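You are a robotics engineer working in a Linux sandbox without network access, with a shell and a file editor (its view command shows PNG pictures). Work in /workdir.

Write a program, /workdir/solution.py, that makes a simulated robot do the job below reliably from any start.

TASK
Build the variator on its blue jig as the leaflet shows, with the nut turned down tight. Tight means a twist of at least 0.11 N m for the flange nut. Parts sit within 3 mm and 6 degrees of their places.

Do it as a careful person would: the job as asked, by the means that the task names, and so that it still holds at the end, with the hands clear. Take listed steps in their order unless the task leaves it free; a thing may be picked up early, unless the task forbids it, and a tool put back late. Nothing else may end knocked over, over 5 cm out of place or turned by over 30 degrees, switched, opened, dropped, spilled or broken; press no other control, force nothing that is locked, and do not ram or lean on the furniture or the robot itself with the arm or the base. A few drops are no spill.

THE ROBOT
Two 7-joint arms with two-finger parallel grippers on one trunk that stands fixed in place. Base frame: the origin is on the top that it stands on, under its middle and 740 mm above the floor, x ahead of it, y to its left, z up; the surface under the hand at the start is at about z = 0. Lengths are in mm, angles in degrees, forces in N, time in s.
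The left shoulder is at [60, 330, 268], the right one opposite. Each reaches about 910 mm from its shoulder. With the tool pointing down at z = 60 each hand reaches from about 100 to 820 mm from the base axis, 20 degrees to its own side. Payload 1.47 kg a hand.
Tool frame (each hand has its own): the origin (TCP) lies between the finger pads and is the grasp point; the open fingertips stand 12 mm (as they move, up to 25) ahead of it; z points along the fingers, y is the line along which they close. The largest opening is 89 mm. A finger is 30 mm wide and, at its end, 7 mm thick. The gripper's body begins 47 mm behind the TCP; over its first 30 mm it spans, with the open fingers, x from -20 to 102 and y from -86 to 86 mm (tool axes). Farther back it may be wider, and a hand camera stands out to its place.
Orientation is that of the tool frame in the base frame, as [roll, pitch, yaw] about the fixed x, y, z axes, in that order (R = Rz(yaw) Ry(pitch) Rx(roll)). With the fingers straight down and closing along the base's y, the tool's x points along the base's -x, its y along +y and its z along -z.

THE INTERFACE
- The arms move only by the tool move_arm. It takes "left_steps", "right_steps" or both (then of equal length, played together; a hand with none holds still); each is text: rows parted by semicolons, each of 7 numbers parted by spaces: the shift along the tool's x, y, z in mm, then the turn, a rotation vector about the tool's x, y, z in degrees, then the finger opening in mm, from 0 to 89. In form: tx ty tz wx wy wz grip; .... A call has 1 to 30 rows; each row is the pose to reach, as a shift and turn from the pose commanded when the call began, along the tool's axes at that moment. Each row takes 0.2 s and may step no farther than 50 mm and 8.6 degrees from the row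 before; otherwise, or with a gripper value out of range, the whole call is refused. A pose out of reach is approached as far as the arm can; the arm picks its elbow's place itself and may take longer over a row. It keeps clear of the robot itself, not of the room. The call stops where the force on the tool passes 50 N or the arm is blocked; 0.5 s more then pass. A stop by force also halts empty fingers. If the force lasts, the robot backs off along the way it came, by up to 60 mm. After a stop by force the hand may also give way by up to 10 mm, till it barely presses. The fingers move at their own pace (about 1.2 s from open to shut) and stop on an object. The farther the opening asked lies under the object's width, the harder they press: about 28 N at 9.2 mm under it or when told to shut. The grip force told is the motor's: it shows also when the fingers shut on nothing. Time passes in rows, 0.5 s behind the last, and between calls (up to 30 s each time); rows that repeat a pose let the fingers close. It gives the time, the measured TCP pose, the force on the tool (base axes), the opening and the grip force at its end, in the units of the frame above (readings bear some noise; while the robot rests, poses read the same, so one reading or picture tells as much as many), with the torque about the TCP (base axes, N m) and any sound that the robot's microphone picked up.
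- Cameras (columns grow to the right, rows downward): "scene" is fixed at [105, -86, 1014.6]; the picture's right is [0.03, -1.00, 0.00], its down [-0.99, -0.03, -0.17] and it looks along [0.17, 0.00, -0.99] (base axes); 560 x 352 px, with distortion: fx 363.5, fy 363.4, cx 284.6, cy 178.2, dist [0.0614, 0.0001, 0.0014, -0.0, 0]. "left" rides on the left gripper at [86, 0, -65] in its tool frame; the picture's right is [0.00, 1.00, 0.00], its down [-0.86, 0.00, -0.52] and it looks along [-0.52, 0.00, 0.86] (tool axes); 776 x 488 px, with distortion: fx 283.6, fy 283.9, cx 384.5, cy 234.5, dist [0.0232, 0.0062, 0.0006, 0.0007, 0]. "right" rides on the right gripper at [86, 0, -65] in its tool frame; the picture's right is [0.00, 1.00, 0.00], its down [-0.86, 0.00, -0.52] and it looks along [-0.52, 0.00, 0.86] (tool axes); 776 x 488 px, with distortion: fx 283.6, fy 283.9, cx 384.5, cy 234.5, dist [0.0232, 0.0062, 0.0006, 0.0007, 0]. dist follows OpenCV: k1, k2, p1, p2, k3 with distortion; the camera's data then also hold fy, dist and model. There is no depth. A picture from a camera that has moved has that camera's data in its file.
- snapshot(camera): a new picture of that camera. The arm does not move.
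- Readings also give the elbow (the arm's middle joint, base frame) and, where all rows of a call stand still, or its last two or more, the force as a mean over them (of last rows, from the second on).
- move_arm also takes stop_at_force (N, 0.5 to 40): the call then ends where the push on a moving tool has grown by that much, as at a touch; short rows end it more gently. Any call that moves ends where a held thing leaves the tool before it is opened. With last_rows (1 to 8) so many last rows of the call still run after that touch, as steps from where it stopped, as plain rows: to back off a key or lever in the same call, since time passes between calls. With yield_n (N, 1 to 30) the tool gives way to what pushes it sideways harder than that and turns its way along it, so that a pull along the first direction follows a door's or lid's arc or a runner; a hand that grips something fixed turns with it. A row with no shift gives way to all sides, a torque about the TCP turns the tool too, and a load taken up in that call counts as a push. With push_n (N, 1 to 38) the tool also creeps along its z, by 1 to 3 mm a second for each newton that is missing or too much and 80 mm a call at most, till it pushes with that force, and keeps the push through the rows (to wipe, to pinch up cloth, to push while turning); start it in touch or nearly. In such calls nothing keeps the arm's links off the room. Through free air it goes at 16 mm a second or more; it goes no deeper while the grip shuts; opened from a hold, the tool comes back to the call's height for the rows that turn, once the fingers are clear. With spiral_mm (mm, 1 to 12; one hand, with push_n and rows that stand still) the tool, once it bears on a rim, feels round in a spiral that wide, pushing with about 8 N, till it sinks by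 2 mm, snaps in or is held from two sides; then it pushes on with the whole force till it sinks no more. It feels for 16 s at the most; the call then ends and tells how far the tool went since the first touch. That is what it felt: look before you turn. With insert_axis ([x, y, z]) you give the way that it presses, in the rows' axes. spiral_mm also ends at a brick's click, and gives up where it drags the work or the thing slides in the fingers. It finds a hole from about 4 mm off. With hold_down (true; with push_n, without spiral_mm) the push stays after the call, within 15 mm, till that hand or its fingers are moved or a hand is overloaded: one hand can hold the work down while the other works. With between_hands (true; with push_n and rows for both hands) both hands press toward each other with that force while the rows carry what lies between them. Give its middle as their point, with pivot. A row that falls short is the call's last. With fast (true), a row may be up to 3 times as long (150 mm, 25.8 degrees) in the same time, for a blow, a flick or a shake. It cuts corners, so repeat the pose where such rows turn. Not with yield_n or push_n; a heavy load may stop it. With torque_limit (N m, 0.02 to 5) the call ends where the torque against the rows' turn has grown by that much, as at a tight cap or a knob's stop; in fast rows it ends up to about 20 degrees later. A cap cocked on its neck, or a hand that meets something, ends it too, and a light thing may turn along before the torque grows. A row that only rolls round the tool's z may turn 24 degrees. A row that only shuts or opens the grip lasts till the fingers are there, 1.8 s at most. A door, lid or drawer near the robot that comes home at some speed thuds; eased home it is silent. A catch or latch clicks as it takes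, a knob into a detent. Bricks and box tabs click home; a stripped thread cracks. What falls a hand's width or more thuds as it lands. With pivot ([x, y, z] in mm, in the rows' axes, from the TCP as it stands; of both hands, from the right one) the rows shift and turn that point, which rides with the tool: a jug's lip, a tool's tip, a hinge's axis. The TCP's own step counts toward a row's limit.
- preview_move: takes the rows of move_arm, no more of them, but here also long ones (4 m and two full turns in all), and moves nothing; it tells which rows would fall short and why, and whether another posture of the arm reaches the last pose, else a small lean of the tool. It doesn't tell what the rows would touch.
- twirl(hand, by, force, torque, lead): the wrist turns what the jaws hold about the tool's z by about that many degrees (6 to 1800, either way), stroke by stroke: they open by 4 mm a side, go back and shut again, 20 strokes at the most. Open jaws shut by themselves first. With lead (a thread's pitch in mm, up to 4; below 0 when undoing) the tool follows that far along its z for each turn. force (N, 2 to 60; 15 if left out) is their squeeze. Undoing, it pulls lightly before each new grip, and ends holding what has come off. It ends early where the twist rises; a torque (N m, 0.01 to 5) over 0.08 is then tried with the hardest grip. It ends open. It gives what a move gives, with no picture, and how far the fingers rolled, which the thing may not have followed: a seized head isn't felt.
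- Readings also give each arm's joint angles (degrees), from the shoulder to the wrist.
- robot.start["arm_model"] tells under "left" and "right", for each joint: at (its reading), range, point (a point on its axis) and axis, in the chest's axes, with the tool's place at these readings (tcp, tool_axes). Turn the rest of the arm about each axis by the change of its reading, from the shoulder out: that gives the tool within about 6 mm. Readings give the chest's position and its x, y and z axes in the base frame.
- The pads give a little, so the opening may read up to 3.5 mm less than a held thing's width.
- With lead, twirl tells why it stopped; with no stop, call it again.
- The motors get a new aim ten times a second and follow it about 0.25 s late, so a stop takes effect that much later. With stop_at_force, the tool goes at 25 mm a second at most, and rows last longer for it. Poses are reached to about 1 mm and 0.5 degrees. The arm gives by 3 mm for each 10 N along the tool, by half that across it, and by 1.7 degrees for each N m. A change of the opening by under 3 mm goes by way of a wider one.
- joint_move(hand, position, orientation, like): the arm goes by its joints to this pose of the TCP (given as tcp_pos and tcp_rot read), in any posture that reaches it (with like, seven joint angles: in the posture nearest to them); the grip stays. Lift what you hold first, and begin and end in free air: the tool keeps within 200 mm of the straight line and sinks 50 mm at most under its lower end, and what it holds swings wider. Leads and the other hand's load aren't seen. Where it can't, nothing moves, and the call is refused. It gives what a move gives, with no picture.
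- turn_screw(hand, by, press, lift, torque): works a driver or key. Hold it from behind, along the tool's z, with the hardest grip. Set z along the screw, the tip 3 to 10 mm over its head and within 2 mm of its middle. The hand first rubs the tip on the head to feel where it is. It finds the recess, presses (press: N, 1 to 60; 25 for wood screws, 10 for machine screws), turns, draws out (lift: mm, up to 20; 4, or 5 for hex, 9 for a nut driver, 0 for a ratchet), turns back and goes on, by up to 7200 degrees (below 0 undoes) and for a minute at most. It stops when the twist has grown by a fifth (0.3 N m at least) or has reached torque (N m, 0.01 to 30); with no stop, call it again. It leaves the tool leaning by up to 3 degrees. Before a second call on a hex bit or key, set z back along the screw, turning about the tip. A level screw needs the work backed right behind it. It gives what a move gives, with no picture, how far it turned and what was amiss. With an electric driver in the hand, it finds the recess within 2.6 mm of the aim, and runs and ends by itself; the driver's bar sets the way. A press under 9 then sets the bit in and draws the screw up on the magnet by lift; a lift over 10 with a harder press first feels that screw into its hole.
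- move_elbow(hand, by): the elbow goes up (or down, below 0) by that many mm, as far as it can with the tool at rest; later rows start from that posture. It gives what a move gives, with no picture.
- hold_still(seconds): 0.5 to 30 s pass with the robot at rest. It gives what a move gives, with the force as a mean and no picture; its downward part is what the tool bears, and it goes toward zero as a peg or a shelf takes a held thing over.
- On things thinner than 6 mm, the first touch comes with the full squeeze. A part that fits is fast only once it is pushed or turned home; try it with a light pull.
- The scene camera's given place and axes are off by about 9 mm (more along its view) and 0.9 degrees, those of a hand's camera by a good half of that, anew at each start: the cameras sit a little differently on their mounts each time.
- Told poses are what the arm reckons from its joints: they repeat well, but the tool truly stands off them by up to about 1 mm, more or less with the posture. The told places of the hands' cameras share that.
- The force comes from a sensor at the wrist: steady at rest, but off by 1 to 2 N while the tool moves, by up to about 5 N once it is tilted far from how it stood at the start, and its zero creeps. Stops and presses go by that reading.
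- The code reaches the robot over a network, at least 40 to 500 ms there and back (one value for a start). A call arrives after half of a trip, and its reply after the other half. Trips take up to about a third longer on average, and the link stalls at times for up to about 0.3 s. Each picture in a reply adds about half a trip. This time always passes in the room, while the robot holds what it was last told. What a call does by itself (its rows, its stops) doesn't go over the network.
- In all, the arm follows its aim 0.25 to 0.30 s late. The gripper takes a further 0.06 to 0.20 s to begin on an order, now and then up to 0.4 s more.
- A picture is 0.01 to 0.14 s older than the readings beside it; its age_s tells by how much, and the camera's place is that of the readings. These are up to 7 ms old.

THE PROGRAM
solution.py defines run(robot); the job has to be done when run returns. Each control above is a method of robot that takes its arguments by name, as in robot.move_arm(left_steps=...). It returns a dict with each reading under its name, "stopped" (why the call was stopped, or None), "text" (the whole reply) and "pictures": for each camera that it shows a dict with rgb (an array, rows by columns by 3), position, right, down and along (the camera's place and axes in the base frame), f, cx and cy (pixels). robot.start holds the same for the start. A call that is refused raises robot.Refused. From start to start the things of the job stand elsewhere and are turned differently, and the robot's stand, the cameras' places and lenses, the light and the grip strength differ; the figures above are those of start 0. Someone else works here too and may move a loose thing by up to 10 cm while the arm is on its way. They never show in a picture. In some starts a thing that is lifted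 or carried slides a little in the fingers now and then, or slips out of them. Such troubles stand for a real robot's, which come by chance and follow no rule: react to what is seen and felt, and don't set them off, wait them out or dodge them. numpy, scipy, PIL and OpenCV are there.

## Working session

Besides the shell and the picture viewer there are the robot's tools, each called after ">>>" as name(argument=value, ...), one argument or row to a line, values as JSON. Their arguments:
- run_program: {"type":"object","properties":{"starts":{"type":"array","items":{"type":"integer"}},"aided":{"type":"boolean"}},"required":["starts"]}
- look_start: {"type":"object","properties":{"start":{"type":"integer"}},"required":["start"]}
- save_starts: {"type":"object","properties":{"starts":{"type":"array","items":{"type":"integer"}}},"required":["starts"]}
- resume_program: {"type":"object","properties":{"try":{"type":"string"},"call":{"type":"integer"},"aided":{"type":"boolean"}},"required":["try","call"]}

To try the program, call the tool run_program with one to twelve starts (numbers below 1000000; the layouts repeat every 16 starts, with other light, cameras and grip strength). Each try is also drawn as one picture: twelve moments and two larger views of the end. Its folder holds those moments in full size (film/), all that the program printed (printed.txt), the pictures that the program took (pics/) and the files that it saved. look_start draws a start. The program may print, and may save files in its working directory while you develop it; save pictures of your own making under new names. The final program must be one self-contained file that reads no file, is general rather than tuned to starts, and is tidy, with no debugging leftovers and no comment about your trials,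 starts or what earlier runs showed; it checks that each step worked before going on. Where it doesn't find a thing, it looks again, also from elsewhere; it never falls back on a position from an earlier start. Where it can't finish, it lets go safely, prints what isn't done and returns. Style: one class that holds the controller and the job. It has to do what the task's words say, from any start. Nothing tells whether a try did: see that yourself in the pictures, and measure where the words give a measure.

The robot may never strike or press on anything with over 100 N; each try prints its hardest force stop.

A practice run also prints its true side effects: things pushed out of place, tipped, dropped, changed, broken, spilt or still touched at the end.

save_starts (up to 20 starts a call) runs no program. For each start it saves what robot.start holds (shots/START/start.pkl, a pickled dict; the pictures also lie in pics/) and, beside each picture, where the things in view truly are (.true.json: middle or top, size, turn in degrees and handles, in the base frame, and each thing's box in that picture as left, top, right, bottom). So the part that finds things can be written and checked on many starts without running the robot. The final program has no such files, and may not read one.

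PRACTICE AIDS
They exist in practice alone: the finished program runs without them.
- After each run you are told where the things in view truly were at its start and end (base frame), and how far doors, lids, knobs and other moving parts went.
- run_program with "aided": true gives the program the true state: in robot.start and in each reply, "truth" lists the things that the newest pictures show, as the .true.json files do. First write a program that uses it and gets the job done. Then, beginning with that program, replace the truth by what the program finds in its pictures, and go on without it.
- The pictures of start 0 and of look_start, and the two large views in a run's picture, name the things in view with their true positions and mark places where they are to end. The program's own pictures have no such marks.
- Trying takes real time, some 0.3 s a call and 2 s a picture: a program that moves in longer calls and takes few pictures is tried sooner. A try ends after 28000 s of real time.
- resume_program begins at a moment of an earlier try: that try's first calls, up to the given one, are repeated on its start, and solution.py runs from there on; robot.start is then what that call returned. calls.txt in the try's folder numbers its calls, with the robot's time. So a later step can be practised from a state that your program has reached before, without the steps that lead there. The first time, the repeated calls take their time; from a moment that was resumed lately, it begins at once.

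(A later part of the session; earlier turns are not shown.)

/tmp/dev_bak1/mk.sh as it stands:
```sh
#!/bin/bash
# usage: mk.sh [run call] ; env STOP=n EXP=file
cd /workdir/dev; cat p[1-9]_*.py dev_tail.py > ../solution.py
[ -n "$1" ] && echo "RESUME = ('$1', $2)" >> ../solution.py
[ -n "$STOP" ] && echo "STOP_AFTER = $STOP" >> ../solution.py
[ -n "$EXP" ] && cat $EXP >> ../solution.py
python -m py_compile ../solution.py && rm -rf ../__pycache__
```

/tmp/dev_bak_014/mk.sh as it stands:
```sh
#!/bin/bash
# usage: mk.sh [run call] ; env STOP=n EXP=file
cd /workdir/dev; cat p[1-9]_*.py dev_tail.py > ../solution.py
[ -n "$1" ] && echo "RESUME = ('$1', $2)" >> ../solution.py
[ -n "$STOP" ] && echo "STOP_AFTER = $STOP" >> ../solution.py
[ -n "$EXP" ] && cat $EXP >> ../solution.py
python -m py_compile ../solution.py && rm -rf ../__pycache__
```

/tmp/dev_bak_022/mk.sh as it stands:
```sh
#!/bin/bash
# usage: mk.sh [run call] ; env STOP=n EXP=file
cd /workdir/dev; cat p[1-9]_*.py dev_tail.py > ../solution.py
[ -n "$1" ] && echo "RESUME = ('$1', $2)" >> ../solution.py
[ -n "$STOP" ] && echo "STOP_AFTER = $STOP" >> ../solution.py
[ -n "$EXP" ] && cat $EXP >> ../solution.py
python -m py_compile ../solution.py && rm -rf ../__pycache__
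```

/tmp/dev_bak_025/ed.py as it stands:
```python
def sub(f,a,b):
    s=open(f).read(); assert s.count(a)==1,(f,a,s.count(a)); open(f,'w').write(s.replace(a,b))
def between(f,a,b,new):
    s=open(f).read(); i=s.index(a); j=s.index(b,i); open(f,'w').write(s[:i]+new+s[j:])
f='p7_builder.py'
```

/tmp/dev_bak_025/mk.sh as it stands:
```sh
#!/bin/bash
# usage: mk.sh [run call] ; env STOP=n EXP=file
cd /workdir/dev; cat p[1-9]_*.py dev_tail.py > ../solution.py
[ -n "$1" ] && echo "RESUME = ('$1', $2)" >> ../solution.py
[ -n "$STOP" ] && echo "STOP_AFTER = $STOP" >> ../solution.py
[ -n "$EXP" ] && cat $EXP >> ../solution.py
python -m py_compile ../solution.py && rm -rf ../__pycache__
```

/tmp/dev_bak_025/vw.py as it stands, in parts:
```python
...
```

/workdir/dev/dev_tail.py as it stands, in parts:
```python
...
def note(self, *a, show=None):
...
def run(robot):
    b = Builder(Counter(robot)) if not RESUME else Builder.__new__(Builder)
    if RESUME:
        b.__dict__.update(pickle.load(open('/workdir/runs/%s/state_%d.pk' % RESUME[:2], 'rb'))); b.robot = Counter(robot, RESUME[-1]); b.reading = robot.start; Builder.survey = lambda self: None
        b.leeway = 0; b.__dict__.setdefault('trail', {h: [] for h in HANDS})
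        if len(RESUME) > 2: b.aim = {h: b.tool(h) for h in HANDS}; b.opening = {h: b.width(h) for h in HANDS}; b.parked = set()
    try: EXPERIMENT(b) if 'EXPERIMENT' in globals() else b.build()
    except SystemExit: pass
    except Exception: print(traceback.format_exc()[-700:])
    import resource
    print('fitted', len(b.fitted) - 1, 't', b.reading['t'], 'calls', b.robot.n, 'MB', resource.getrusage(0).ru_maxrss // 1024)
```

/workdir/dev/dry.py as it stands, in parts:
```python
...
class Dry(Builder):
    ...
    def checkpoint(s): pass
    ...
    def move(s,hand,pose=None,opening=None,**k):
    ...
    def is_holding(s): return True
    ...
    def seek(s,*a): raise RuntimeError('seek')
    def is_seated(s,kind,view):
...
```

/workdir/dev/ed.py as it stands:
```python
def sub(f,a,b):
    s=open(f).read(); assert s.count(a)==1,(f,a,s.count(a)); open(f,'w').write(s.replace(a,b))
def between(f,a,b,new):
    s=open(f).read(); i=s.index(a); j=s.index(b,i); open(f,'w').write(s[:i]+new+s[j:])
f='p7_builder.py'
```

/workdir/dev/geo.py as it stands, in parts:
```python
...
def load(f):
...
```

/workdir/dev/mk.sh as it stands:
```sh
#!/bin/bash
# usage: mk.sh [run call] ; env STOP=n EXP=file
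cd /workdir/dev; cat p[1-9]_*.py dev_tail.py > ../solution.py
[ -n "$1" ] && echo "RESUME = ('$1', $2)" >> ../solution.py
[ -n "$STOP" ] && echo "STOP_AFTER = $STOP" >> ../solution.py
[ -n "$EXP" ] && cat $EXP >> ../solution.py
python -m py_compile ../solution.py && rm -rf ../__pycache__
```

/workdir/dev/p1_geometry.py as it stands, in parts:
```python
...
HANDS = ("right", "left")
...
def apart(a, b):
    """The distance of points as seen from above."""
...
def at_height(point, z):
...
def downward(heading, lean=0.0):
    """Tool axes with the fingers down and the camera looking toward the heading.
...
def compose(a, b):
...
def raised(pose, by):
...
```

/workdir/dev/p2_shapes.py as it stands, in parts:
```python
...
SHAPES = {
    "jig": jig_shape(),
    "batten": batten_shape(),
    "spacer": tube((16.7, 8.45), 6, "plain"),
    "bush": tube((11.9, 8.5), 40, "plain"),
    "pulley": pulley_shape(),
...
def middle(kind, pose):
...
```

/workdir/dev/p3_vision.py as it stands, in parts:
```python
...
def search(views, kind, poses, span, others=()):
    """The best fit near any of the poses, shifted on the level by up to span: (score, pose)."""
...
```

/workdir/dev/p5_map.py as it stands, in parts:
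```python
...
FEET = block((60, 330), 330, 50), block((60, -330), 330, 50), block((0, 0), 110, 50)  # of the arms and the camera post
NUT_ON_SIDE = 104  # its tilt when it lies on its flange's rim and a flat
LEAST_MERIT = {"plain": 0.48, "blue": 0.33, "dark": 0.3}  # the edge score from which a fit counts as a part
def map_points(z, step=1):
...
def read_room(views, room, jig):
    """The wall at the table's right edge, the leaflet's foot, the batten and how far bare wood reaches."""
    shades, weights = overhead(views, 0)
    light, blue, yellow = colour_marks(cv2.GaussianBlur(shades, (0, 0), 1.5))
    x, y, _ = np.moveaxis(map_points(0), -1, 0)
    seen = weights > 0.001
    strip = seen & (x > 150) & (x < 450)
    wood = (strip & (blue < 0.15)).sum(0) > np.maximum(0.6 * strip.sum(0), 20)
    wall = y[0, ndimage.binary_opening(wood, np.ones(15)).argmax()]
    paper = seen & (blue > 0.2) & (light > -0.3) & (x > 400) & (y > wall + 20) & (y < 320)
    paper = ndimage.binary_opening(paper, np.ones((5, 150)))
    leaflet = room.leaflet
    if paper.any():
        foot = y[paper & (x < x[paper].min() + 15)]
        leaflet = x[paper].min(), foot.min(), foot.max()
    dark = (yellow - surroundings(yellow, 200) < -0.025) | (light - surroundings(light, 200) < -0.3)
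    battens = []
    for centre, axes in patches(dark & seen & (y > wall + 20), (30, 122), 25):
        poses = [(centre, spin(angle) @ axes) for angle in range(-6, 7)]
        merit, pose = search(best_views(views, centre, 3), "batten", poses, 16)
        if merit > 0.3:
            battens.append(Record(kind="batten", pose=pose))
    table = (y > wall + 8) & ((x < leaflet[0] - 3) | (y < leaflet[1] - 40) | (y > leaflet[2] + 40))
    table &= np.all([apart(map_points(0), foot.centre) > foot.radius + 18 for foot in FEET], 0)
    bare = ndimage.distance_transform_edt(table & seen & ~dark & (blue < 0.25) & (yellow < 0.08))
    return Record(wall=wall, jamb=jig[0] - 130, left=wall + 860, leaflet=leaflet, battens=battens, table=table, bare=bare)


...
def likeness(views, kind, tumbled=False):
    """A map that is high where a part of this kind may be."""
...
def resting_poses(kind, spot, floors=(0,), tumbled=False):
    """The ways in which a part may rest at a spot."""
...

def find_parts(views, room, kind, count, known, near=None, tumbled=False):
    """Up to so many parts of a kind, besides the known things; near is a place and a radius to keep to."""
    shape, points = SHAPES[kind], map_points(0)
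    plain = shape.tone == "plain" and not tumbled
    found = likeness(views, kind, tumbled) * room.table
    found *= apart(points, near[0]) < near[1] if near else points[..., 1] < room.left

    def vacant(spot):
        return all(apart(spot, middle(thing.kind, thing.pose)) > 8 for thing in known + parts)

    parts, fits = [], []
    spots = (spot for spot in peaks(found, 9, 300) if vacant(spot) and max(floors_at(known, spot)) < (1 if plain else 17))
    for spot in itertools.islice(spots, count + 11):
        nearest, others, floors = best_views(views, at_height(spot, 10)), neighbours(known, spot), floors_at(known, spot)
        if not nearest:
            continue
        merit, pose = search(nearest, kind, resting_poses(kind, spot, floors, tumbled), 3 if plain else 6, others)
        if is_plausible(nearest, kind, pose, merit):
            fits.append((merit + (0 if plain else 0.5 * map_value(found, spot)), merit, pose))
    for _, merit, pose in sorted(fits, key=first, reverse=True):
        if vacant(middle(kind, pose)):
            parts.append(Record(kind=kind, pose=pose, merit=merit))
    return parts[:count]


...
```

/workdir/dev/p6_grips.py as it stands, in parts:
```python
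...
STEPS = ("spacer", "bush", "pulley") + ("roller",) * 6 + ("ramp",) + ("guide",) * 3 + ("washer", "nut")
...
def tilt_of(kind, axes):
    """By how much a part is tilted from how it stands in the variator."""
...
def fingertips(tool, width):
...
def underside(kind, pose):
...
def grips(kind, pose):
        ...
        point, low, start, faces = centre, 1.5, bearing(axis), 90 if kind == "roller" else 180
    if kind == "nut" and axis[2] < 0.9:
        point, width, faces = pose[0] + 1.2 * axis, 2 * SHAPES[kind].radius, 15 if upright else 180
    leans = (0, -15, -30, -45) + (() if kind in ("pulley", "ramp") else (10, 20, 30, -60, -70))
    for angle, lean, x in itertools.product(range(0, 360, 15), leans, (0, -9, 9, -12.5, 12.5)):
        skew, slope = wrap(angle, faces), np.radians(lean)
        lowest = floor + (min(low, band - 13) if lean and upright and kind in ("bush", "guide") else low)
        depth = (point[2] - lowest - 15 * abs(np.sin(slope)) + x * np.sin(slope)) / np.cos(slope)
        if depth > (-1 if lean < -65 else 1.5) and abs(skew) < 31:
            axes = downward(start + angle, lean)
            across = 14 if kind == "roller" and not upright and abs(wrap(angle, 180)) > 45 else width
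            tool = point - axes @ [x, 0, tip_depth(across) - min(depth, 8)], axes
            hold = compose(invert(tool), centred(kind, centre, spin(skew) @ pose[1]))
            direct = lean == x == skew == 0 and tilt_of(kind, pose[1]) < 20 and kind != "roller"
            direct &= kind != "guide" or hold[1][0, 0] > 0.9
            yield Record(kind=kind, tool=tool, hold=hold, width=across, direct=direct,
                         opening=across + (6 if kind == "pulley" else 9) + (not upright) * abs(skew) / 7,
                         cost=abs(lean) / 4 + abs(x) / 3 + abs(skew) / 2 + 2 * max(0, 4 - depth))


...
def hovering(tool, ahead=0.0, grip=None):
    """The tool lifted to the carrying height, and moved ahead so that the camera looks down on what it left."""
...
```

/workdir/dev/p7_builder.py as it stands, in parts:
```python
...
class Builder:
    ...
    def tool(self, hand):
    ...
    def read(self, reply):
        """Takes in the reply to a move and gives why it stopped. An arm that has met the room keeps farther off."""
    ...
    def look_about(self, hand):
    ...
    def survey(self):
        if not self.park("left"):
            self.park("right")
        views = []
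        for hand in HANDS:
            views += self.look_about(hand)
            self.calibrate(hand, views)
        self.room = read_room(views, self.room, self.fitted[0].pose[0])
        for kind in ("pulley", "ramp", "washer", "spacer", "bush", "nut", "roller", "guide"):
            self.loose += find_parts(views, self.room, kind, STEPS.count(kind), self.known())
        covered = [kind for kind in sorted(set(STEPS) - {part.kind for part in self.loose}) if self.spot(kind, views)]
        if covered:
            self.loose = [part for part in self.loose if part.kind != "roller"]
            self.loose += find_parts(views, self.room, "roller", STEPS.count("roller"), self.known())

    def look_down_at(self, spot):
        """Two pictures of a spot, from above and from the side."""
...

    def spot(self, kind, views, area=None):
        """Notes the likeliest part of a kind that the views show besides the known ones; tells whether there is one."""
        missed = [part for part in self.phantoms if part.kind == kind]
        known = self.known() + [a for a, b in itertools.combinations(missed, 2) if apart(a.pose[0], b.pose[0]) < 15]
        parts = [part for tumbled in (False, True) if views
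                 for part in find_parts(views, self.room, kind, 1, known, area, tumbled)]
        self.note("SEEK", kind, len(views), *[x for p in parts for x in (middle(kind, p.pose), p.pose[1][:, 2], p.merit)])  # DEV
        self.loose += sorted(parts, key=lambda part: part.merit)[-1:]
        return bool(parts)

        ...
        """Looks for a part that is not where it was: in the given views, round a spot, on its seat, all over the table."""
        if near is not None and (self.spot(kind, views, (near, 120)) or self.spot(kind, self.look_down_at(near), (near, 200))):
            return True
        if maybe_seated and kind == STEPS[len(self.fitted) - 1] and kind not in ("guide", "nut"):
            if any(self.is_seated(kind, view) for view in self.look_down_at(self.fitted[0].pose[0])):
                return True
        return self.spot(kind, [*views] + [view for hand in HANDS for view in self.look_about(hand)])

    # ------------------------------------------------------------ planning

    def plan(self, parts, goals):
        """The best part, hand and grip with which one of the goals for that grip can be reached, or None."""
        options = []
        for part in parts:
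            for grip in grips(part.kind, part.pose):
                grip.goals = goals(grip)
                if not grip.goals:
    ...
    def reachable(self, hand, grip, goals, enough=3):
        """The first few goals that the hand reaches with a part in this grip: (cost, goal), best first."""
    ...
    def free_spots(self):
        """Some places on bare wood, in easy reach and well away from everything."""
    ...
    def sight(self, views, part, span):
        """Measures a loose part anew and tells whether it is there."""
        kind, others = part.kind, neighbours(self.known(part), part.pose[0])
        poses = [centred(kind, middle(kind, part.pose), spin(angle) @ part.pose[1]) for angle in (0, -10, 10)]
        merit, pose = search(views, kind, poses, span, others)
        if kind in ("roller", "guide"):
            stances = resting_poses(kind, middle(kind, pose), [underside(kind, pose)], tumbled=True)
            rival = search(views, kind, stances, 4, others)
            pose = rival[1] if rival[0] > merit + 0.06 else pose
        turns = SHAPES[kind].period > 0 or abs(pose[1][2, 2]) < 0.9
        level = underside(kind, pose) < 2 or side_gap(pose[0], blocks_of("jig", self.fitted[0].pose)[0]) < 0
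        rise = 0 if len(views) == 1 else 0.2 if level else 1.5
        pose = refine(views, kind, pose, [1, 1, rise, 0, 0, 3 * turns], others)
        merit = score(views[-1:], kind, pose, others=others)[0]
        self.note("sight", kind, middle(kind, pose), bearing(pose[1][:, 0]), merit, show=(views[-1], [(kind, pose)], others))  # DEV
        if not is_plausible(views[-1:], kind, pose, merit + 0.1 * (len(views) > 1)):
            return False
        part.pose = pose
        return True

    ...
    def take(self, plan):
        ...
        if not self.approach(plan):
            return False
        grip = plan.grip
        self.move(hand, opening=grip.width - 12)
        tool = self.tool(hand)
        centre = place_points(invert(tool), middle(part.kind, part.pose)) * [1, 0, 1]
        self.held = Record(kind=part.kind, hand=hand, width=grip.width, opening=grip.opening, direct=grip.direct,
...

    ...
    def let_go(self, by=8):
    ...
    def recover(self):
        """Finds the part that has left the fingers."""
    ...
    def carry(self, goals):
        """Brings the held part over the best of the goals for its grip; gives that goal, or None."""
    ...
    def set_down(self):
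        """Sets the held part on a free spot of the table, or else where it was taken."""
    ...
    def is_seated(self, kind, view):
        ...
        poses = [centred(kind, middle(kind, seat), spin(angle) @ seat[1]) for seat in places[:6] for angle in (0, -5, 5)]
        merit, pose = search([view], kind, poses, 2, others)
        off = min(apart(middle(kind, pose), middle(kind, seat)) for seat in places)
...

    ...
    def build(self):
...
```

```bash
cd /workdir/dev && cp -r /workdir/dev/p*.py /tmp/dev_bak_025/ 2>/dev/null; mkdir -p /tmp/dev_bak_027 && cp p[1-7]_*.py /tmp/dev_bak_027/ && python - <<'E'
from ed import *
sub(f,'''        if kind in ("roller", "guide"):
            stances''','''        if kind == "roller" or (kind == "guide" and len(views) > 1):
            stances''')
sub(f,'''        self.loose += sorted(parts, key=lambda part: part.merit)[-1:]''','''        self.loose += sorted(parts, key=lambda part: part.merit + 0.05 * (tilt_of(kind, part.pose[1]) < 20))[-1:]''')
sub(f,'''        merit, pose = search([view], kind, poses, 2, others)''','''        merit, pose = search([view], kind, poses, 1 if kind == "guide" else 2, others)''')
sub(f,'''        grip = plan.grip
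        self.move(hand, opening=grip.width - 12)''','''        grip = plan.grip
        if SHAPES[part.kind].height < 7:  # the fingers ride over a flat part unless their tips are on the table
            self.move(hand, raised(grip.tool, -3.5), step=0.7, stop_at_force=2)
        self.move(hand, opening=grip.width - 12)''')
g='p6_grips.py'
sub(g,'''        if depth > (-1 if lean < -65 else 1.5) and abs(skew) < 31:''','''        least, most = (-2.5, 0) if kind == "guide" and not upright else (-1 if lean < -65 else 1.5, 8)
        if depth > least and abs(skew) < 31:''')
sub(g,'min(depth, 8)]','min(depth, most)]')
E
cat > t47.py <<'E'
from vw import *
Builder.note=lambda s,*a,**k:None
r,jig,L=pickle.load(open('census0.pk','rb'))
r.jamb=jig.pose[0][0]-130
b=Builder(Record(start=pickle.load(open(f'/workdir/shots/0/start.pkl','rb')))); b.room,b.fitted=r,[jig]
import time
for kind in ('guide','bush'):
 for spot in ((423,-216),(150,-125),(400,100),(200,100),(460,-350)):
  for k in (-3,-6,-9,-12):
    pose=resting_poses(kind,np.array([*spot,0.]),tumbled=True)[k]; b.loose=[Record(kind=kind,pose=pose)]; b.spots=b.free_spots(); t=time.time()
    p=b.plan(b.loose,b.table_goals)
    if not p: print(kind,spot,k,None); continue
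    goal=b.reachable(p.hand,p.grip,p.grip.goals)[0][1]; q=compose(goal.tool,p.grip.hold)
    print(kind,spot,k,p.hand,'cost %.0f lean %.0f -> %.0f'%(p.cost,np.degrees(np.arcsin(-p.grip.tool[1][2,0])),np.degrees(np.arcsin(-goal.tool[1][2,0]))),middle(kind,p.grip.hold),'drop %.1f tilt %.0f  %.0fs'%(underside(kind,q),tilt_of(kind,q[1]),time.time()-t))
E
python t47.py
```

```text
guide (423, -216) -3 right cost 53 lean -70 -> 20 [-12.5   -0.    25.44] drop 1.7 tilt 0  1s
guide (423, -216) -6 right cost 39 lean -70 -> 20 [-12.5    0.    25.44] drop 1.7 tilt 0  1s
guide (423, -216) -9 right cost 55 lean -70 -> 20 [-12.5    0.    25.44] drop 1.7 tilt 0  1s
guide (423, -216) -12 left cost 70 lean 20 -> -70 [-0.    0.   26.11] drop 5.9 tilt 0  2s
guide (150, -125) -3 left cost 47 lean -60 -> 30 [-12.5    0.    25.44] drop 5.7 tilt 0  1s
guide (150, -125) -6 left cost 41 lean -60 -> 30 [-12.5    0.    25.44] drop 6.0 tilt 0  1s
guide (150, -125) -9 left cost 41 lean -70 -> 20 [-12.5   -0.    25.44] drop 1.7 tilt 0  1s
guide (150, -125) -12 left cost 54 lean -70 -> 20 [-12.5    0.    25.44] drop 1.7 tilt 0  2s
guide (400, 100) -3 left cost 51 lean -70 -> 20 [-12.5    0.    25.44] drop 1.4 tilt 0  1s
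guide (400, 100) -6 left cost 38 lean -70 -> 20 [-12.5    0.    25.44] drop 1.4 tilt 0  1s
guide (400, 100) -9 left cost 39 lean -70 -> 20 [-12.5   -0.    25.44] drop 1.4 tilt 0  1s
guide (400, 100) -12 right cost 43 lean -70 -> 20 [-12.5   -0.    25.44] drop 1.4 tilt 0  1s
guide (200, 100) -3 right cost 39 lean -70 -> 20 [-12.5    0.    25.44] drop 1.4 tilt 0  1s
guide (200, 100) -6 left cost 42 lean -70 -> 20 [-12.5    0.    25.44] drop 1.4 tilt 0  1s
guide (200, 100) -9 right cost 50 lean -60 -> 30 [-12.5   -0.    25.44] drop 5.7 tilt 0  1s
guide (200, 100) -12 right cost 37 lean -70 -> 20 [-12.5   -0.    25.44] drop 1.7 tilt 0  1s
guide (460, -350) -3 right cost 79 lean -70 -> 20 [-12.5   -0.    25.44] drop 1.7 tilt 0  0s
guide (460, -350) -6 right cost 51 lean -70 -> 20 [-12.5    0.    25.44] drop 1.7 tilt 0  0s
guide (460, -350) -9 right cost 59 lean -70 -> 20 [-12.5    0.    25.44] drop 1.7 tilt 0  1s
guide (460, -350) -12 None
bush (423, -216) -3 right cost 37 lean 30 -> -60 [-0.    0.   22.04] drop 0.0 tilt 0  2s
bush (423, -216) -6 left cost 45 lean 30 -> -60 [ 0.    0.   22.04] drop 0.0 tilt 0  2s
bush (423, -216) -9 right cost 38 lean 30 -> -60 [ 0.   -0.   22.04] drop 0.0 tilt 0  2s
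bush (423, -216) -12 right cost 34 lean -60 -> 30 [-9.   -0.   17.39] drop 0.0 tilt 0  1s
bush (150, -125) -3 left cost 34 lean -60 -> 30 [-9.   -0.   17.39] drop 0.0 tilt 0  2s
bush (150, -125) -6 left cost 39 lean 20 -> -70 [ 0.    0.   19.79] drop 0.0 tilt 0  2s
bush (150, -125) -9 left cost 35 lean -60 -> 30 [-9.   -0.   17.39] drop 0.0 tilt 0  2s
bush (150, -125) -12 left cost 27 lean -60 -> 30 [-9.   -0.   17.39] drop 0.0 tilt 0  2s
bush (400, 100) -3 left cost 33 lean -60 -> 30 [-9.    0.   17.39] drop 0.0 tilt 0  2s
bush (400, 100) -6 left cost 34 lean 30 -> -60 [ 0.    0.   22.04] drop -0.0 tilt 0  2s
bush (400, 100) -9 left cost 33 lean 30 -> -60 [-0.   -0.   22.04] drop 0.0 tilt 0  2s
bush (400, 100) -12 left cost 33 lean -60 -> 30 [-9.   -0.   17.39] drop 0.0 tilt 0  2s
bush (200, 100) -3 left cost 34 lean 30 -> -60 [-0.    0.   22.04] drop 0.0 tilt 0  2s
bush (200, 100) -6 right cost 31 lean -60 -> 30 [-9.    0.   17.39] drop -0.0 tilt 0  1s
bush (200, 100) -9 left cost 30 lean 30 -> -60 [ 0.   -0.   22.04] drop 0.0 tilt 0  1s
bush (200, 100) -12 left cost 32 lean 30 -> -60 [-0.   -0.   22.04] drop 0.0 tilt 0  1s
bush (460, -350) -3 right cost 41 lean -60 -> 30 [-12.5    0.    17.39] drop 1.7 tilt 0  1s
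bush (460, -350) -6 right cost 67 lean -60 -> 30 [-12.5    0.    17.39] drop 1.7 tilt 0  1s
bush (460, -350) -9 None
bush (460, -350) -12 right cost 56 lean -60 -> 30 [-9.    0.   17.39] drop 0.0 tilt 0  1s
```

```bash
cd /workdir/dev && diff /tmp/dev_bak_027/p7_builder.py p7_builder.py; diff /tmp/dev_bak_027/p6_grips.py p6_grips.py; grep -h checkpoint ../runs/027_start46/log.txt ../runs/027_start51/log.txt | tr '\n' ';'
```

```text
289c289
<         self.loose += sorted(parts, key=lambda part: part.merit)[-1:]
---
>         self.loose += sorted(parts, key=lambda part: part.merit + 0.05 * (tilt_of(kind, part.pose[1]) < 20))[-1:]
406c406
<         if kind in ("roller", "guide"):
---
>         if kind == "roller" or (kind == "guide" and len(views) > 1):
476a477,478
>         if SHAPES[part.kind].height < 7:  # the fingers ride over a flat part unless their tips are on the table
>             self.move(hand, raised(grip.tool, -3.5), step=0.7, stop_at_force=2)
649c651
<         merit, pose = search([view], kind, poses, 2, others)
---
>         merit, pose = search([view], kind, poses, 1 if kind == "guide" else 2, others)
59c59,60
<         if depth > (-1 if lean < -65 else 1.5) and abs(skew) < 31:
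---
>         least, most = (-2.5, 0) if kind == "guide" and not upright else (-1 if lean < -65 else 1.5, 8)
>         if depth > least and abs(skew) < 31:
62c63
<             tool = point - axes @ [x, 0, tip_depth(across) - min(depth, 8)], axes
---
>             tool = point - axes @ [x, 0, tip_depth(across) - min(depth, most)], axes
40 85s checkpoint 0;82 185s checkpoint 1;105 224s checkpoint 2;152 312s checkpoint 3;175 353s checkpoint 4;197 392s checkpoint 5;223 435s checkpoint 6;247 475s checkpoint 7;275 526s checkpoint 8;299 565s checkpoint 9;327 611s checkpoint 10;350 648s checkpoint 11;374 690s checkpoint 12;402 736s checkpoint 13;424 773s checkpoint 14;451 977s checkpoint 15;40 76s checkpoint 0;111 210s checkpoint 1;132 240s checkpoint 2;153 270s checkpoint 3;176 301s checkpoint 4;200 336s checkpoint 5;224 370s checkpoint 6;249 407s checkpoint 7;273 439s checkpoint 8;322 512s checkpoint 9;350 552s checkpoint 10;376 590s checkpoint 11;406 632s checkpoint 12;431 669s checkpoint 13;454 709s checkpoint 14;504 940s checkpoint 15;
```

```bash
cd /workdir/dev && cat > x4.py <<'E'
def lay(b, kind, pick, heading=180, z=3, lean=-75):
    parts=[p for p in b.loose if p.kind==kind]; b.spots=b.free_spots(); b.failed=[]
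    def goals(g):
        if not pick(g): return []
        out=[]
        for h in (heading,heading+45,heading-45,heading+90):
            axes=downward(h,lean); t=(np.zeros(3),axes); p=compose(t,g.hold)
            low=min(underside(kind,p),fingertips(t,g.width)[:,2].min()-1)
            out+=[Record(tool=(s+at_height(-middle(kind,p),z-low),axes),base=None,spot=s,cost=0) for s in b.spots]
        return out
    plan=b.plan(parts,goals)
    if plan and b.take(plan):
        g=b.carry(goals)
        if not g: print('no carry'); return b.set_down() if b.is_holding() else b.recover()
        b.move(plan.hand,hovering(g.tool,0,b.held),stop_at_force=6); b.move(plan.hand,g.tool,stop_at_force=4); b.let_go(14)
        print('LAID',kind,g.spot,[(t['centre'],t['tilt']) for t in b.robot.snapshot(camera=plan.hand)['truth'] if kind in t['name']])
        return g.spot
    print('not laid',plan is not None)
def EXPERIMENT(b):
    spots=[]
    for k,(hx,hy) in enumerate(((1,0),(-1,0),(0,1))):
        s=lay(b,'guide',lambda g: g.cost==0 and g.hold[1][:2,0]@[hx,hy]>0.9,heading=(180,200,150)[k])
        if s is not None: b.room.battens.append(Record(kind='nut',pose=(s,np.eye(3)))); spots.append(s)
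    b.room.battens=[t for t in b.room.battens if t.kind=='batten']
    for s in spots: b.seek('guide',s)
    b.checkpoint()
    b.build()
E
STOP=14 EXP=x4.py ./mk.sh 027_start46 327
```

```text
(no output)
```

>>> resume_program(
  try="027_start46",
  call=327,
  aided=true,
)

```text
start 46: the program ran to its end; ended at 636 s after 12 calls; force stops 0; side effects: var guide0 is still touched; picture: runs/029_start46/film.png
truly, at the start (base frame, mm): spacer ring middle [283.0, -203.0, 3.0], turned 119.0 degrees; pulley bush middle [327.0, 106.0, 20.0], turned 30.0 degrees; pulley half middle [122.0, 167.0, 17.0], turned 4.0 degrees; ramp plate middle [409.0, 260.0, 11.0], turned 97.0 degrees; roller weight middle [324.0, -26.0, 17.0], turned -43.0 degrees; roller weight middle [196.0, -294.0, 9.0], turned 129.0 degrees; roller weight middle [250.0, 64.0, 9.0], turned -168.0 degrees; roller weight middle [509.0, -313.0, 9.0], turned 38.0 degrees; roller weight middle [331.0, -345.0, 9.0], turned -114.0 degrees; roller weight middle [353.0, 57.0, 9.0], turned 98.0 degrees; slide guide middle [223.0, 17.0, 9.0], turned 18.0 degrees; slide guide middle [393.0, 6.0, 9.0], turned -32.0 degrees; slide guide middle [365.0, -394.0, 9.0], turned 14.0 degrees; thick washer middle [398.0, -61.0, 2.0], turned 154.0 degrees; flange nut middle [469.0, 29.0, 7.0], turned -71.0 degrees; grooved batten middle [340.0, -280.0, 7.0], turned -90.0 degrees
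truly, at the end (base frame, mm): pulley bush middle [300.0, -44.0, 42.0], turned 56.0 degrees; pulley half middle [300.0, -44.0, 39.0], turned -88.0 degrees; ramp plate middle [299.0, -44.0, 54.0], turned 32.0 degrees; roller weight middle [321.0, -30.0, 37.0], turned 33.0 degrees; slide guide middle [223.0, 16.0, 104.0], turned 20.0 degrees; slide guide middle [393.0, 6.0, 9.0], turned -32.0 degrees; thick washer middle [398.0, -61.0, 2.0], turned 154.0 degrees; flange nut middle [469.0, 29.0, 7.0], turned -71.0 degrees; short spark plug middle [420.0, 395.0, 45.0], turned -90.0 degrees; plug cap middle [320.0, 355.0, 18.0], turned -90.0 degrees; sleeve nut middle [270.0, 428.0, 18.0], turned -73.0 degrees; inlet stub middle [250.0, 355.0, 15.0], turned -90.0 degrees; sleeve nut middle [230.0, 428.0, 18.0], turned -90.0 degrees; plug holder middle [420.0, 436.0, 17.0], turned -90.0 degrees; nut board middle [290.0, 450.0, 7.0], turned -90.0 degrees; head washer middle [230.0, 474.0, 15.0], turned -90.0 degrees
, in EXPERIMENT
    s=lay(b,'guide',lambda g: g.cost==0 and g.hold[1][:2,0]@[hx,hy]>0.9,heading=(180,200,150)[k])
  File "solution.py", line 1676, in lay
    g=b.carry(goals)
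  File "solution.py", line 1374, in carry
    for _, goal in self.reachable(hand, self.held, goals(self.held), 6):
                                                   ~~~~~^^^^^^^^^^^
  File "solution.py", line 1667, in goals
    if not pick(g): return []
           ~~~~^^^
  File "solution.py", line 1685, in <lambda>
    s=lay(b,'guide',lambda g: g.cost==0 and g.hold[1][:2,0]@[hx,hy]>0.9,heading=(180,200,150)[k])
                              ^^^^^^
AttributeError: 'types.SimpleNamespace' object has no attribute 'cost'

fitted 10 t 635.7 calls 339 MB 145
```

```bash
cd /workdir/dev && sed -i "s/if not pick(g): return \[\]/if hasattr(g,'cost') and not pick(g): return []/" x4.py && STOP=14 EXP=x4.py ./mk.sh 027_start46 327
```

```text
(no output)
```

>>> resume_program(
  try="027_start46",
  call=327,
  aided=true,
)

```text
start 46: the program ran to its end; ended at 1226 s after 337 calls; force stops 0; side effects: none; picture: runs/030_start46/film.png
truly, at the start (base frame, mm): spacer ring middle [283.0, -203.0, 3.0], turned 119.0 degrees; pulley bush middle [327.0, 106.0, 20.0], turned 30.0 degrees; pulley half middle [122.0, 167.0, 17.0], turned 4.0 degrees; ramp plate middle [409.0, 260.0, 11.0], turned 97.0 degrees; roller weight middle [324.0, -26.0, 17.0], turned -43.0 degrees; roller weight middle [196.0, -294.0, 9.0], turned 129.0 degrees; roller weight middle [250.0, 64.0, 9.0], turned -168.0 degrees; roller weight middle [509.0, -313.0, 9.0], turned 38.0 degrees; roller weight middle [331.0, -345.0, 9.0], turned -114.0 degrees; roller weight middle [353.0, 57.0, 9.0], turned 98.0 degrees; slide guide middle [223.0, 17.0, 9.0], turned 18.0 degrees; slide guide middle [393.0, 6.0, 9.0], turned -32.0 degrees; slide guide middle [365.0, -394.0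, 9.0], turned 14.0 degrees; thick washer middle [398.0, -61.0, 2.0], turned 154.0 degrees; flange nut middle [469.0, 29.0, 7.0], turned -71.0 degrees; grooved batten middle [340.0, -280.0, 7.0], turned -90.0 degrees
truly, at the end (base frame, mm): pulley half middle [300.0, -44.0, 39.0], turned -87.0 degrees; ramp plate middle [299.0, -44.0, 54.0], turned 34.0 degrees; slide guide middle [400.0, 106.0, 6.0], turned -25.0 degrees; slide guide middle [320.0, -75.0, 49.0], turned -56.0 degrees; slide guide middle [317.0, -11.0, 49.0], turned 65.0 degrees; thick washer middle [398.0, -61.0, 2.0], turned 154.0 degrees; flange nut middle [469.0, 29.0, 7.0], turned -71.0 degrees; short spark plug middle [420.0, 395.0, 45.0], turned -90.0 degrees; sleeve nut middle [350.0, 428.0, 18.0], turned -39.0 degrees; sleeve nut middle [310.0, 428.0, 18.0], turned -56.0 degrees; plug cap middle [320.0, 355.0, 18.0], turned -90.0 degrees; sleeve nut middle [270.0, 428.0, 18.0], turned -73.0 degrees; reed valve middle [420.0, 475.0, 31.0], turned -90.0 degrees; head washer middle [350.0, 474.0, 15.0], turned -90.0 degrees; head washer middle [310.0, 474.0, 15.0], turned -90.0 degrees; inlet stub middle [249.0, 355.0, 15.0], turned -90.0 degrees
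LAID guide [434.5 104.5   0. ] [([400.0, 106.0, 6.0], 90), ([393.0, 6.0, 9.0], 0)]
LAID guide [254.5 154.5   0. ] [([400.0, 106.0, 6.0], 90), ([238.0, 126.0, 6.0], 90)]
not laid False
385 719s SEEK guide 0
395 736s SEEK guide 2 [237.79 125.80 6.00] [-0.41 -0.91 0.00] 0.80
395 736s SEEK guide 0
401 748s SEEK guide 2 [256.22 351.86 6.00] [-0.88 -0.48 0.00] 0.40
487 897s SEEK guide 1 [264.46 352.58 9.00] [0.00 0.00 1.00] 0.34 [239.94 350.13 6.00] [-0.05 -1.00 0.00] 0.30
491 905s SEEK guide 1 [249.01 347.75 6.00] [-0.75 -0.66 0.00] 0.33
495 912s SEEK guide 1
502 927s SEEK guide 2 [334.04 474.22 9.00] [0.00 0.00 1.00] 0.54 [331.91 474.90 6.00] [-1.00 0.00 0.00] 0.66
507 940s SEEK guide 1 [324.22 363.37 9.00] [0.00 0.00 1.00] 0.34 [323.10 357.76 6.00] [-0.68 0.73 0.00] 0.45
517 958s SEEK guide 1 [243.13 352.63 6.00] [1.00 -0.05 0.00] 0.33
525 972s BLOCKED [0.17 0.17 25.97]
537 991s SEEK guide 1 [234.24 348.22 9.00] [0.00 0.00 1.00] 0.30 [238.46 356.41 6.00] [0.60 -0.80 0.00] 0.38
546 1007s SEEK guide 1 [227.12 434.21 9.00] [0.00 0.00 1.00] 0.37 [245.26 483.60 6.00] [-0.97 -0.26 0.00] 0.38
557 1027s SEEK guide 1 [229.68 427.95 6.00] [0.88 0.48 0.00] 0.45
561 1034s SEEK guide 1 [242.14 341.14 6.00] [1.00 -0.04 0.00] 0.34
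565 1041s SEEK guide 1 [239.54 357.91 6.00] [0.27 -0.96 0.00] 0.40
579 1064s BLOCKED [0.08 0.30 26.14]
597 1095s SEEK guide 1 [249.66 482.99 6.00] [-1.00 -0.04 0.00] 0.31
607 1113s SEEK guide 1 [268.50 427.66 9.00] [0.00 0.00 1.00] 0.48 [310.77 429.55 9.00] [0.00 0.00 1.00] 0.43
611 1120s SEEK guide 1
617 1132s SEEK guide 2 [251.53 472.47 6.00] [-1.00 0.01 0.00] 0.42
626 1150s SEEK guide 1 [325.53 474.26 9.00] [0.00 0.00 1.00] 0.51 [327.54 474.41 6.00] [-1.00 -0.00 0.00] 0.64
630 1159s SEEK guide 1 [325.88 356.37 9.00] [0.00 0.00 1.00] 0.35 [323.11 357.63 6.00] [-0.69 0.72 0.00] 0.45
640 1176s SEEK guide 1 [370.34 428.65 6.00] [0.06 1.00 0.00] 0.38
644 1184s SEEK guide 1 [313.26 471.36 6.00] [-0.97 0.25 0.00] 0.34
658 1208s SEEK guide 1
663 1218s SEEK guide 2 [250.82 475.01 21.00] [0.00 0.00 1.00] 0.36 [290.44 474.42 6.00] [-1.00 0.02 0.00] 0.55
Stopped: the guide does not get to its place. Not done: guide, washer, nut.
fitted 12 t 1225.4 calls 664 MB 209
```

```bash
cd /workdir/dev && python - <<'E'
from ed import *
m='p5_map.py'
sub(m,'''def find_parts(views, room, kind, count, known, near=None, tumbled=False):
    """Up to so many parts of a kind, besides the known things; near is a place and a radius to keep to."""
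    shape, points = SHAPES[kind], map_points(0)
    plain = shape.tone == "plain" and not tumbled
    found = likeness(views, kind, tumbled) * room.table
    found *= apart(points, near[0]) < near[1] if near else points[..., 1] < room.left
''','''def is_certain(part, room):
    """Whether a find is clear enough to end a search. Past the job's side of the table lie other dark and plain things."""
    tone = SHAPES[part.kind].tone
    return part.merit > (0.7 if part.pose[0][1] > room.left and tone != "blue" else LEAST_MERIT[tone] + 0.17)


def find_parts(views, area, kind, count, known, tumbled=False):
    """Up to so many parts of a kind in an area of the map, besides the known things."""
    plain = SHAPES[kind].tone == "plain" and not tumbled
    found = likeness(views, kind, tumbled) * area
''')
sub(m,'''    return Record(wall=wall, jamb=jig[0] - 130, left=wall + 860, leaflet=leaflet, battens=battens, table=table, bare=bare)''',
'''    return Record(wall=wall, jamb=jig[0] - 130, left=wall + WORK_WIDTH, leaflet=leaflet, battens=battens, table=table,
                  own=table & (y < wall + WORK_WIDTH), bare=bare)''')
sub(m,'''NUT_ON_SIDE =''','''WORK_WIDTH = 860  # the job's parts lie within this distance of the wall
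NUT_ON_SIDE =''')
sub(f,'''find_parts(views, self.room, kind, STEPS.count(kind), self.known())''','''find_parts(views, self.room.own, kind, STEPS.count(kind), self.known())''')
sub(f,'''find_parts(views, self.room, "roller", STEPS.count("roller"), self.known())''','''find_parts(views, self.room.own, "roller", STEPS.count("roller"), self.known())''')
between(f,'    def spot(self','    # ------------------------------------------------------------ planning','''    def spot(self, kind, views, near=None, radius=0):
        """Notes the likeliest part of a kind that the views show besides the known ones; tells whether there is one."""
        missed = [part for part in self.phantoms if part.kind == kind]
        known = self.known() + [a for a, b in itertools.combinations(missed, 2) if apart(a.pose[0], b.pose[0]) < 15]
        area = self.room.table if kind == "roller" else self.room.own
        if radius:
            area = self.room.table & (apart(map_points(0), near) < radius)
        parts = [part for tumbled in (False, True) if views for part in find_parts(views, area, kind, 1, known, tumbled)]
        self.note("SEEK", kind, len(views), *[x for p in parts for x in (middle(kind, p.pose), p.pose[1][:, 2], p.merit)])  # DEV
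        parts = [part for part in parts if not radius or is_certain(part, self.room)]
        self.loose += sorted(parts, key=lambda part: part.merit + 0.05 * (tilt_of(kind, part.pose[1]) < 20))[-1:]
        return bool(parts)

    def seek(self, kind, near=None, views=(), maybe_seated=False):
        """Looks for a part that is not where it was: in the given views, round a spot, on its seat, all over the table."""
        if near is not None:
            if self.spot(kind, views, near, 120):
                return True
            views = [*views, *self.look_down_at(near)]
            if self.spot(kind, views, near, 200):
                return True
        if maybe_seated and kind == STEPS[len(self.fitted) - 1] and kind not in ("guide", "nut"):
            if any(self.is_seated(kind, view) for view in self.look_down_at(self.fitted[0].pose[0])):
                return True
        return self.spot(kind, [*views] + [view for hand in HANDS for view in self.look_about(hand)])

''')
sub('dev_tail.py',"        b.leeway = 0;","        b.room.own = b.room.table & (map_points(0)[..., 1] < b.room.left)\n        b.leeway = 0;")
E
grep -n "find_parts" *.py | grep -v "^p[57]" | cut -c1-160; cat cen.py; cat vw.py; grep -h "SEEK" ../runs/02[567]_*/log.txt | awk '{print $4,$5,$12,$19}' | sort | awk '{printf "%s;",$0}' | cut -c1-2500
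```

```text
cen.py:15:        loose+=find_parts(V,room,kind,STEPS.count(kind),known+loose)
t11.py:12:        P=find_parts(V,r,kind,n,known); known+=P
t12.py:9:cProfile.run("find_parts(V,r,'guide',3,[]);find_parts(V,r,'spacer',1,[])",'prof')
t13.py:10:        for kind in ("pulley", "ramp", "washer", "roller", "spacer", "bush", "nut", "guide"): L+=find_parts(V,r,kind,STEPS.count(kind),known+L)
t17.py:5:P=find_parts(V,st['room'],'guide',5,known,(np.array([481,-95,0]),200),tumbled=True)
t34.py:10:    for p in find_parts(views,room,kind,1,known,(np.array(near),200),True): print('found',middle(kind,p.pose),p.pose[1][:,2],p.merit)
from vw import *
def survey_views(run):
    n0=min(int(f.split('_')[-1][:-3]) for f in glob.glob(run+'/state_*.pk')); st=pickle.load(open(run+'/state_%d.pk'%n0,'rb'))
    V=[vload(f) for f in sorted(glob.glob(run+'/v_*.pk')) if int(f[-7:-3])<=n0]
    for v in V: v.camera=remounted(v,st['mounts'][v.hand])
    return V,st
if __name__=='__main__':
  runs=[r for p in sys.argv[2:] for r in sorted(glob.glob('/workdir/runs/'+p))][int(sys.argv[1])::2]
  for run in runs:
    V,st=survey_views(run); room=st['room']; known=st['fitted']+room.battens; loose=[]
    T={}
    for v in V:
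        for t in v.truth: T.setdefault((NAMES.get(t['name']),tuple(np.round(np.array(t['centre'])/6))),t)
    for kind in ("pulley", "ramp", "washer", "spacer", "bush", "nut", "roller", "guide"):
        loose+=find_parts(V,room,kind,STEPS.count(kind),known+loose)
    out=[]
    for p in loose:
        c=middle(p.kind,p.pose); ts=[t for (k,_),t in T.items() if k==p.kind]; t=min(ts,key=lambda t:length(t['centre']-c)); d=t['centre']-c
        if length(d)>2.8 or abs(d[2])>1.4: out.append('%s %s off %s m%.2f'%(p.kind,c,d,p.merit))
    print(run[-11:],len(loose),[k for k in set(STEPS) if sum(p.kind==k for p in loose)<STEPS.count(k)],'minmerit roller %.2f'%min(p.merit for p in loose if p.kind=='roller'),out,flush=True)
from lib import *
import sys,time
np.set_printoptions(suppress=True,precision=2,linewidth=190)
NAMES={'spacer ring':'spacer','pulley bush':'bush','pulley half':'pulley','ramp plate':'ramp','roller weight':'roller','slide guide':'guide','thick washer':'washer','flange nut':'nut','grooved batten':'batten','variator leaflet':'leaflet'}
def vload(f):
    d=pickle.load(open(f,'rb')); p=dict(d['picture']); p['rgb']=cv2.imdecode(p['rgb'],-1)
    v=make_view(p,d['hand'],d['tool'],d['opening']); v.camera=d['camera']; v.truth=d['truth'] or []; v.fitted=d['fitted']; v.loose=d['loose']; v.held=d['held']; v.name=f.split('/')[-2]+':'+f[-7:-3]
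    return v
def vfiles(pat,test=lambda d:True):
    for f in sorted(glob.glob('/workdir/runs/%s/v_*.pk'%pat)):
        if test(pickle.load(open(f,'rb'))): yield f
def tru(v,kind): return [t for t in v.truth if NAMES.get(t['name'])==kind]
bush 0  ;bush 0  ;bush 10  ;bush 10  ;bush 2  ;bush 2 0.70 0.70;guide 1  ;guide 2  ;guide 8 0.31 ;guide 8 0.31 0.38;guide 8 0.31 0.44;guide 8 0.33 0.41;guide 8 0.36 0.43;guide 8 0.37 ;guide 8 0.40 ;guide 8 0.55 0.57;nut 0  ;nut 2  ;nut 8  ;nut 8  ;pulley 0  ;pulley 2 0.80 ;roller 0  ;roller 0  ;roller 0  ;roller 1  ;roller 1  ;roller 1  ;roller 1  ;roller 1  ;roller 1  ;roller 1  ;roller 1  ;roller 1  ;roller 1  ;roller 1 0.66 0.66;roller 1 0.76 0.61;roller 10  ;roller 10  ;roller 10  ;roller 10  ;roller 10  ;roller 10  ;roller 10  ;roller 10  ;roller 10  ;roller 10  ;roller 10  ;roller 10  ;roller 10  ;roller 10  ;roller 10  ;roller 10  ;roller 10  ;roller 10  ;roller 10  ;roller 10  ;roller 10 0.73 0.73;roller 10 0.73 0.74;roller 10 0.74 0.74;roller 10 0.74 0.74;roller 10 0.74 0.75;roller 10 0.75 0.76;roller 10 0.80 0.81;roller 10 0.81 0.80;roller 2  ;roller 2  ;roller 2  ;roller 2  ;roller 2  ;roller 2  ;roller 2  ;roller 2  ;roller 2  ;roller 2  ;roller 2  ;roller 2 0.62 0.62;roller 2 0.70 0.70;roller 9  ;spacer 0  ;spacer 0  ;spacer 0  ;spacer 0  ;spacer 0  ;spacer 2 0.57 ;spacer 2 0.68 ;spacer 2 0.70 0.70;spacer 2 0.73 0.73;spacer 2 0.75 0.75;washer 0  ;washer 0  ;washer 0  ;washer 0  ;washer 1 0.88 0.88;washer 2 0.87 0.87;washer 2 0.93 0.93;washer 2 0.94 0.94;washer 2 0.95 0.95;
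```

```bash
cd /workdir/dev && sed -i 's/find_parts(V,room,kind/find_parts(V,room.table\&(map_points(0)[...,1]<room.left),kind/' cen.py && ls ../runs/030_start46/state_*; sed -n '400,402p' ../runs/030_start46/calls.txt; grep checkpoint ../runs/030_start46/log.txt; STOP=14 ./mk.sh 030_start46 401
```

```text
../runs/030_start46/state_401.pk
../runs/030_start46/state_429.pk
../runs/030_start46/state_482.pk
400 748.5 s joint_move
401 748.9 s snapshot
402 753.0 s move_arm
401 748s checkpoint 10
401 748s checkpoint 10
429 797s checkpoint 11
482 886s checkpoint 12
```

>>> resume_program(
  try="030_start46",
  call=401,
  aided=true,
)

```text
start 46: the program ran to its end; ended at 1126 s after 205 calls; force stops 0; side effects: none; picture: runs/031_start46/film.png
truly, at the start (base frame, mm): spacer ring middle [283.0, -203.0, 3.0], turned 119.0 degrees; pulley bush middle [327.0, 106.0, 20.0], turned 30.0 degrees; pulley half middle [122.0, 167.0, 17.0], turned 4.0 degrees; ramp plate middle [409.0, 260.0, 11.0], turned 97.0 degrees; roller weight middle [324.0, -26.0, 17.0], turned -43.0 degrees; roller weight middle [196.0, -294.0, 9.0], turned 129.0 degrees; roller weight middle [250.0, 64.0, 9.0], turned -168.0 degrees; roller weight middle [509.0, -313.0, 9.0], turned 38.0 degrees; roller weight middle [331.0, -345.0, 9.0], turned -114.0 degrees; roller weight middle [353.0, 57.0, 9.0], turned 98.0 degrees; slide guide middle [223.0, 17.0, 9.0], turned 18.0 degrees; slide guide middle [393.0, 6.0, 9.0], turned -32.0 degrees; slide guide middle [365.0, -394.0, 9.0], turned 14.0 degrees; thick washer middle [398.0, -61.0, 2.0], turned 154.0 degrees; flange nut middle [469.0, 29.0, 7.0], turned -71.0 degrees; grooved batten middle [340.0, -280.0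, 7.0], turned -90.0 degrees
truly, at the end (base frame, mm): pulley half middle [300.0, -44.0, 39.0], turned -88.0 degrees; ramp plate middle [300.0, -44.0, 54.0], turned 32.0 degrees; slide guide middle [262.0, -46.0, 49.0], turned -178.0 degrees; slide guide middle [320.0, -77.0, 49.0], turned -58.0 degrees; slide guide middle [318.0, -12.0, 49.0], turned 62.0 degrees; thick washer middle [299.0, -45.0, 67.0], turned 156.0 degrees; flange nut middle [469.0, 29.0, 7.0], turned -71.0 degrees; grooved batten middle [340.0, -280.0, 7.0], turned -90.0 degrees; short spark plug middle [420.0, 395.0, 45.0], turned -90.0 degrees; sleeve nut middle [350.0, 428.0, 18.0], turned -39.0 degrees; sleeve nut middle [310.0, 428.0, 18.0], turned -56.0 degrees; plug cap middle [320.0, 355.0, 18.0], turned -90.0 degrees; sleeve nut middle [270.0, 428.0, 18.0], turned -73.0 degrees; reed valve middle [420.0, 475.0, 31.0], turned -90.0 degrees; head washer middle [350.0, 474.0, 15.0], turned -90.0 degrees; head washer middle [310.0, 474.0, 15.0], turned -90.0 degrees
489 898s SEEK guide 1 [266.08 353.66 9.00] [0.00 0.00 1.00] 0.33 [239.32 349.46 6.00] [0.03 -1.00 0.00] 0.33
496 912s SEEK guide 3 [402.16 469.27 9.00] [0.00 0.00 1.00] 0.32 [331.54 474.92 6.00] [-1.00 -0.01 0.00] 0.64
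520 968s SEEK guide 11 [400.12 106.56 6.00] [-1.00 -0.01 0.00] 0.59
557 1038s REPLAN guide
fitted 14 t 1125.5 calls 606 MB 239
```

```bash
cd /workdir/runs && grep -H "LOST" 0[12]*/log.txt | sed 's/\/log.txt//' | awk '{printf "%s %s z=%s; ", $1,$4,$7}' | cut -c1-2600; echo; grep -H -A1 "SEEK bush 10" 02[567]*/log.txt | cut -c1-140
```

```text
014_start1:73 spacer z=120.90]; 014_start1:138 bush z=131.90]; 014_start11:328 washer z=114.50]; 014_start11:364 nut z=124.60]; 014_start3:51 roller z=132.70]; 014_start3:109 pulley z=136.20]; 014_start3:320 guide z=132.20]; 022_start18:70 spacer z=34.67]; 022_start18:299 ramp z=73.73]; 022_start18:489 nut z=67.08]; 022_start29:153 roller z=77.11]; 022_start29:196 roller z=77.42]; 022_start29:310 ramp z=72.86]; 022_start29:437 washer z=64.01]; 025_start33:91 spacer z=63.17]; 025_start34:360 washer z=45.60]; 025_start35:114 pulley z=78.86]; 025_start37:72 bush z=87.27]; 025_start6:178 roller z=76.95]; 026_start33:52 roller z=81.84]; 026_start33:107 spacer z=63.93]; 026_start33:485 nut z=64.33]; 026_start37:50 spacer z=64.02]; 027_start33:101 spacer z=134.20]; 027_start33:142 bush z=72.50]; 027_start51:83 spacer z=130.40]; 

025_start37/log.txt:105 234s SEEK bush 10
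025_start37/log.txt-106 240s jm left [52 -17 -0 142 6 52 -67] [51 -16 0 141 6 53 -67] None
--
025_start37/log.txt:134 296s SEEK bush 10
025_start37/log.txt-135 301s jm left [13 -36 -0 141 6 80 -75] [13 -36 -0 141 6 80 -75] None
```

```bash
cd /workdir/dev && cat > x5.py <<'E'
exec(open('/workdir/dev/x4.py').read().split('def EXPERIMENT')[0])
def EXPERIMENT(b):
    s=lay(b,'bush',lambda g: g.cost==0,heading=200,lean=-70)
    if s is not None: b.seek('bush',s)
    b.build()
E
grep -h checkpoint ../runs/027_start51/log.txt | head -3; STOP=2 EXP=x5.py ./mk.sh 027_start51 111
```

```text
40 76s checkpoint 0
111 210s checkpoint 1
132 240s checkpoint 2
```

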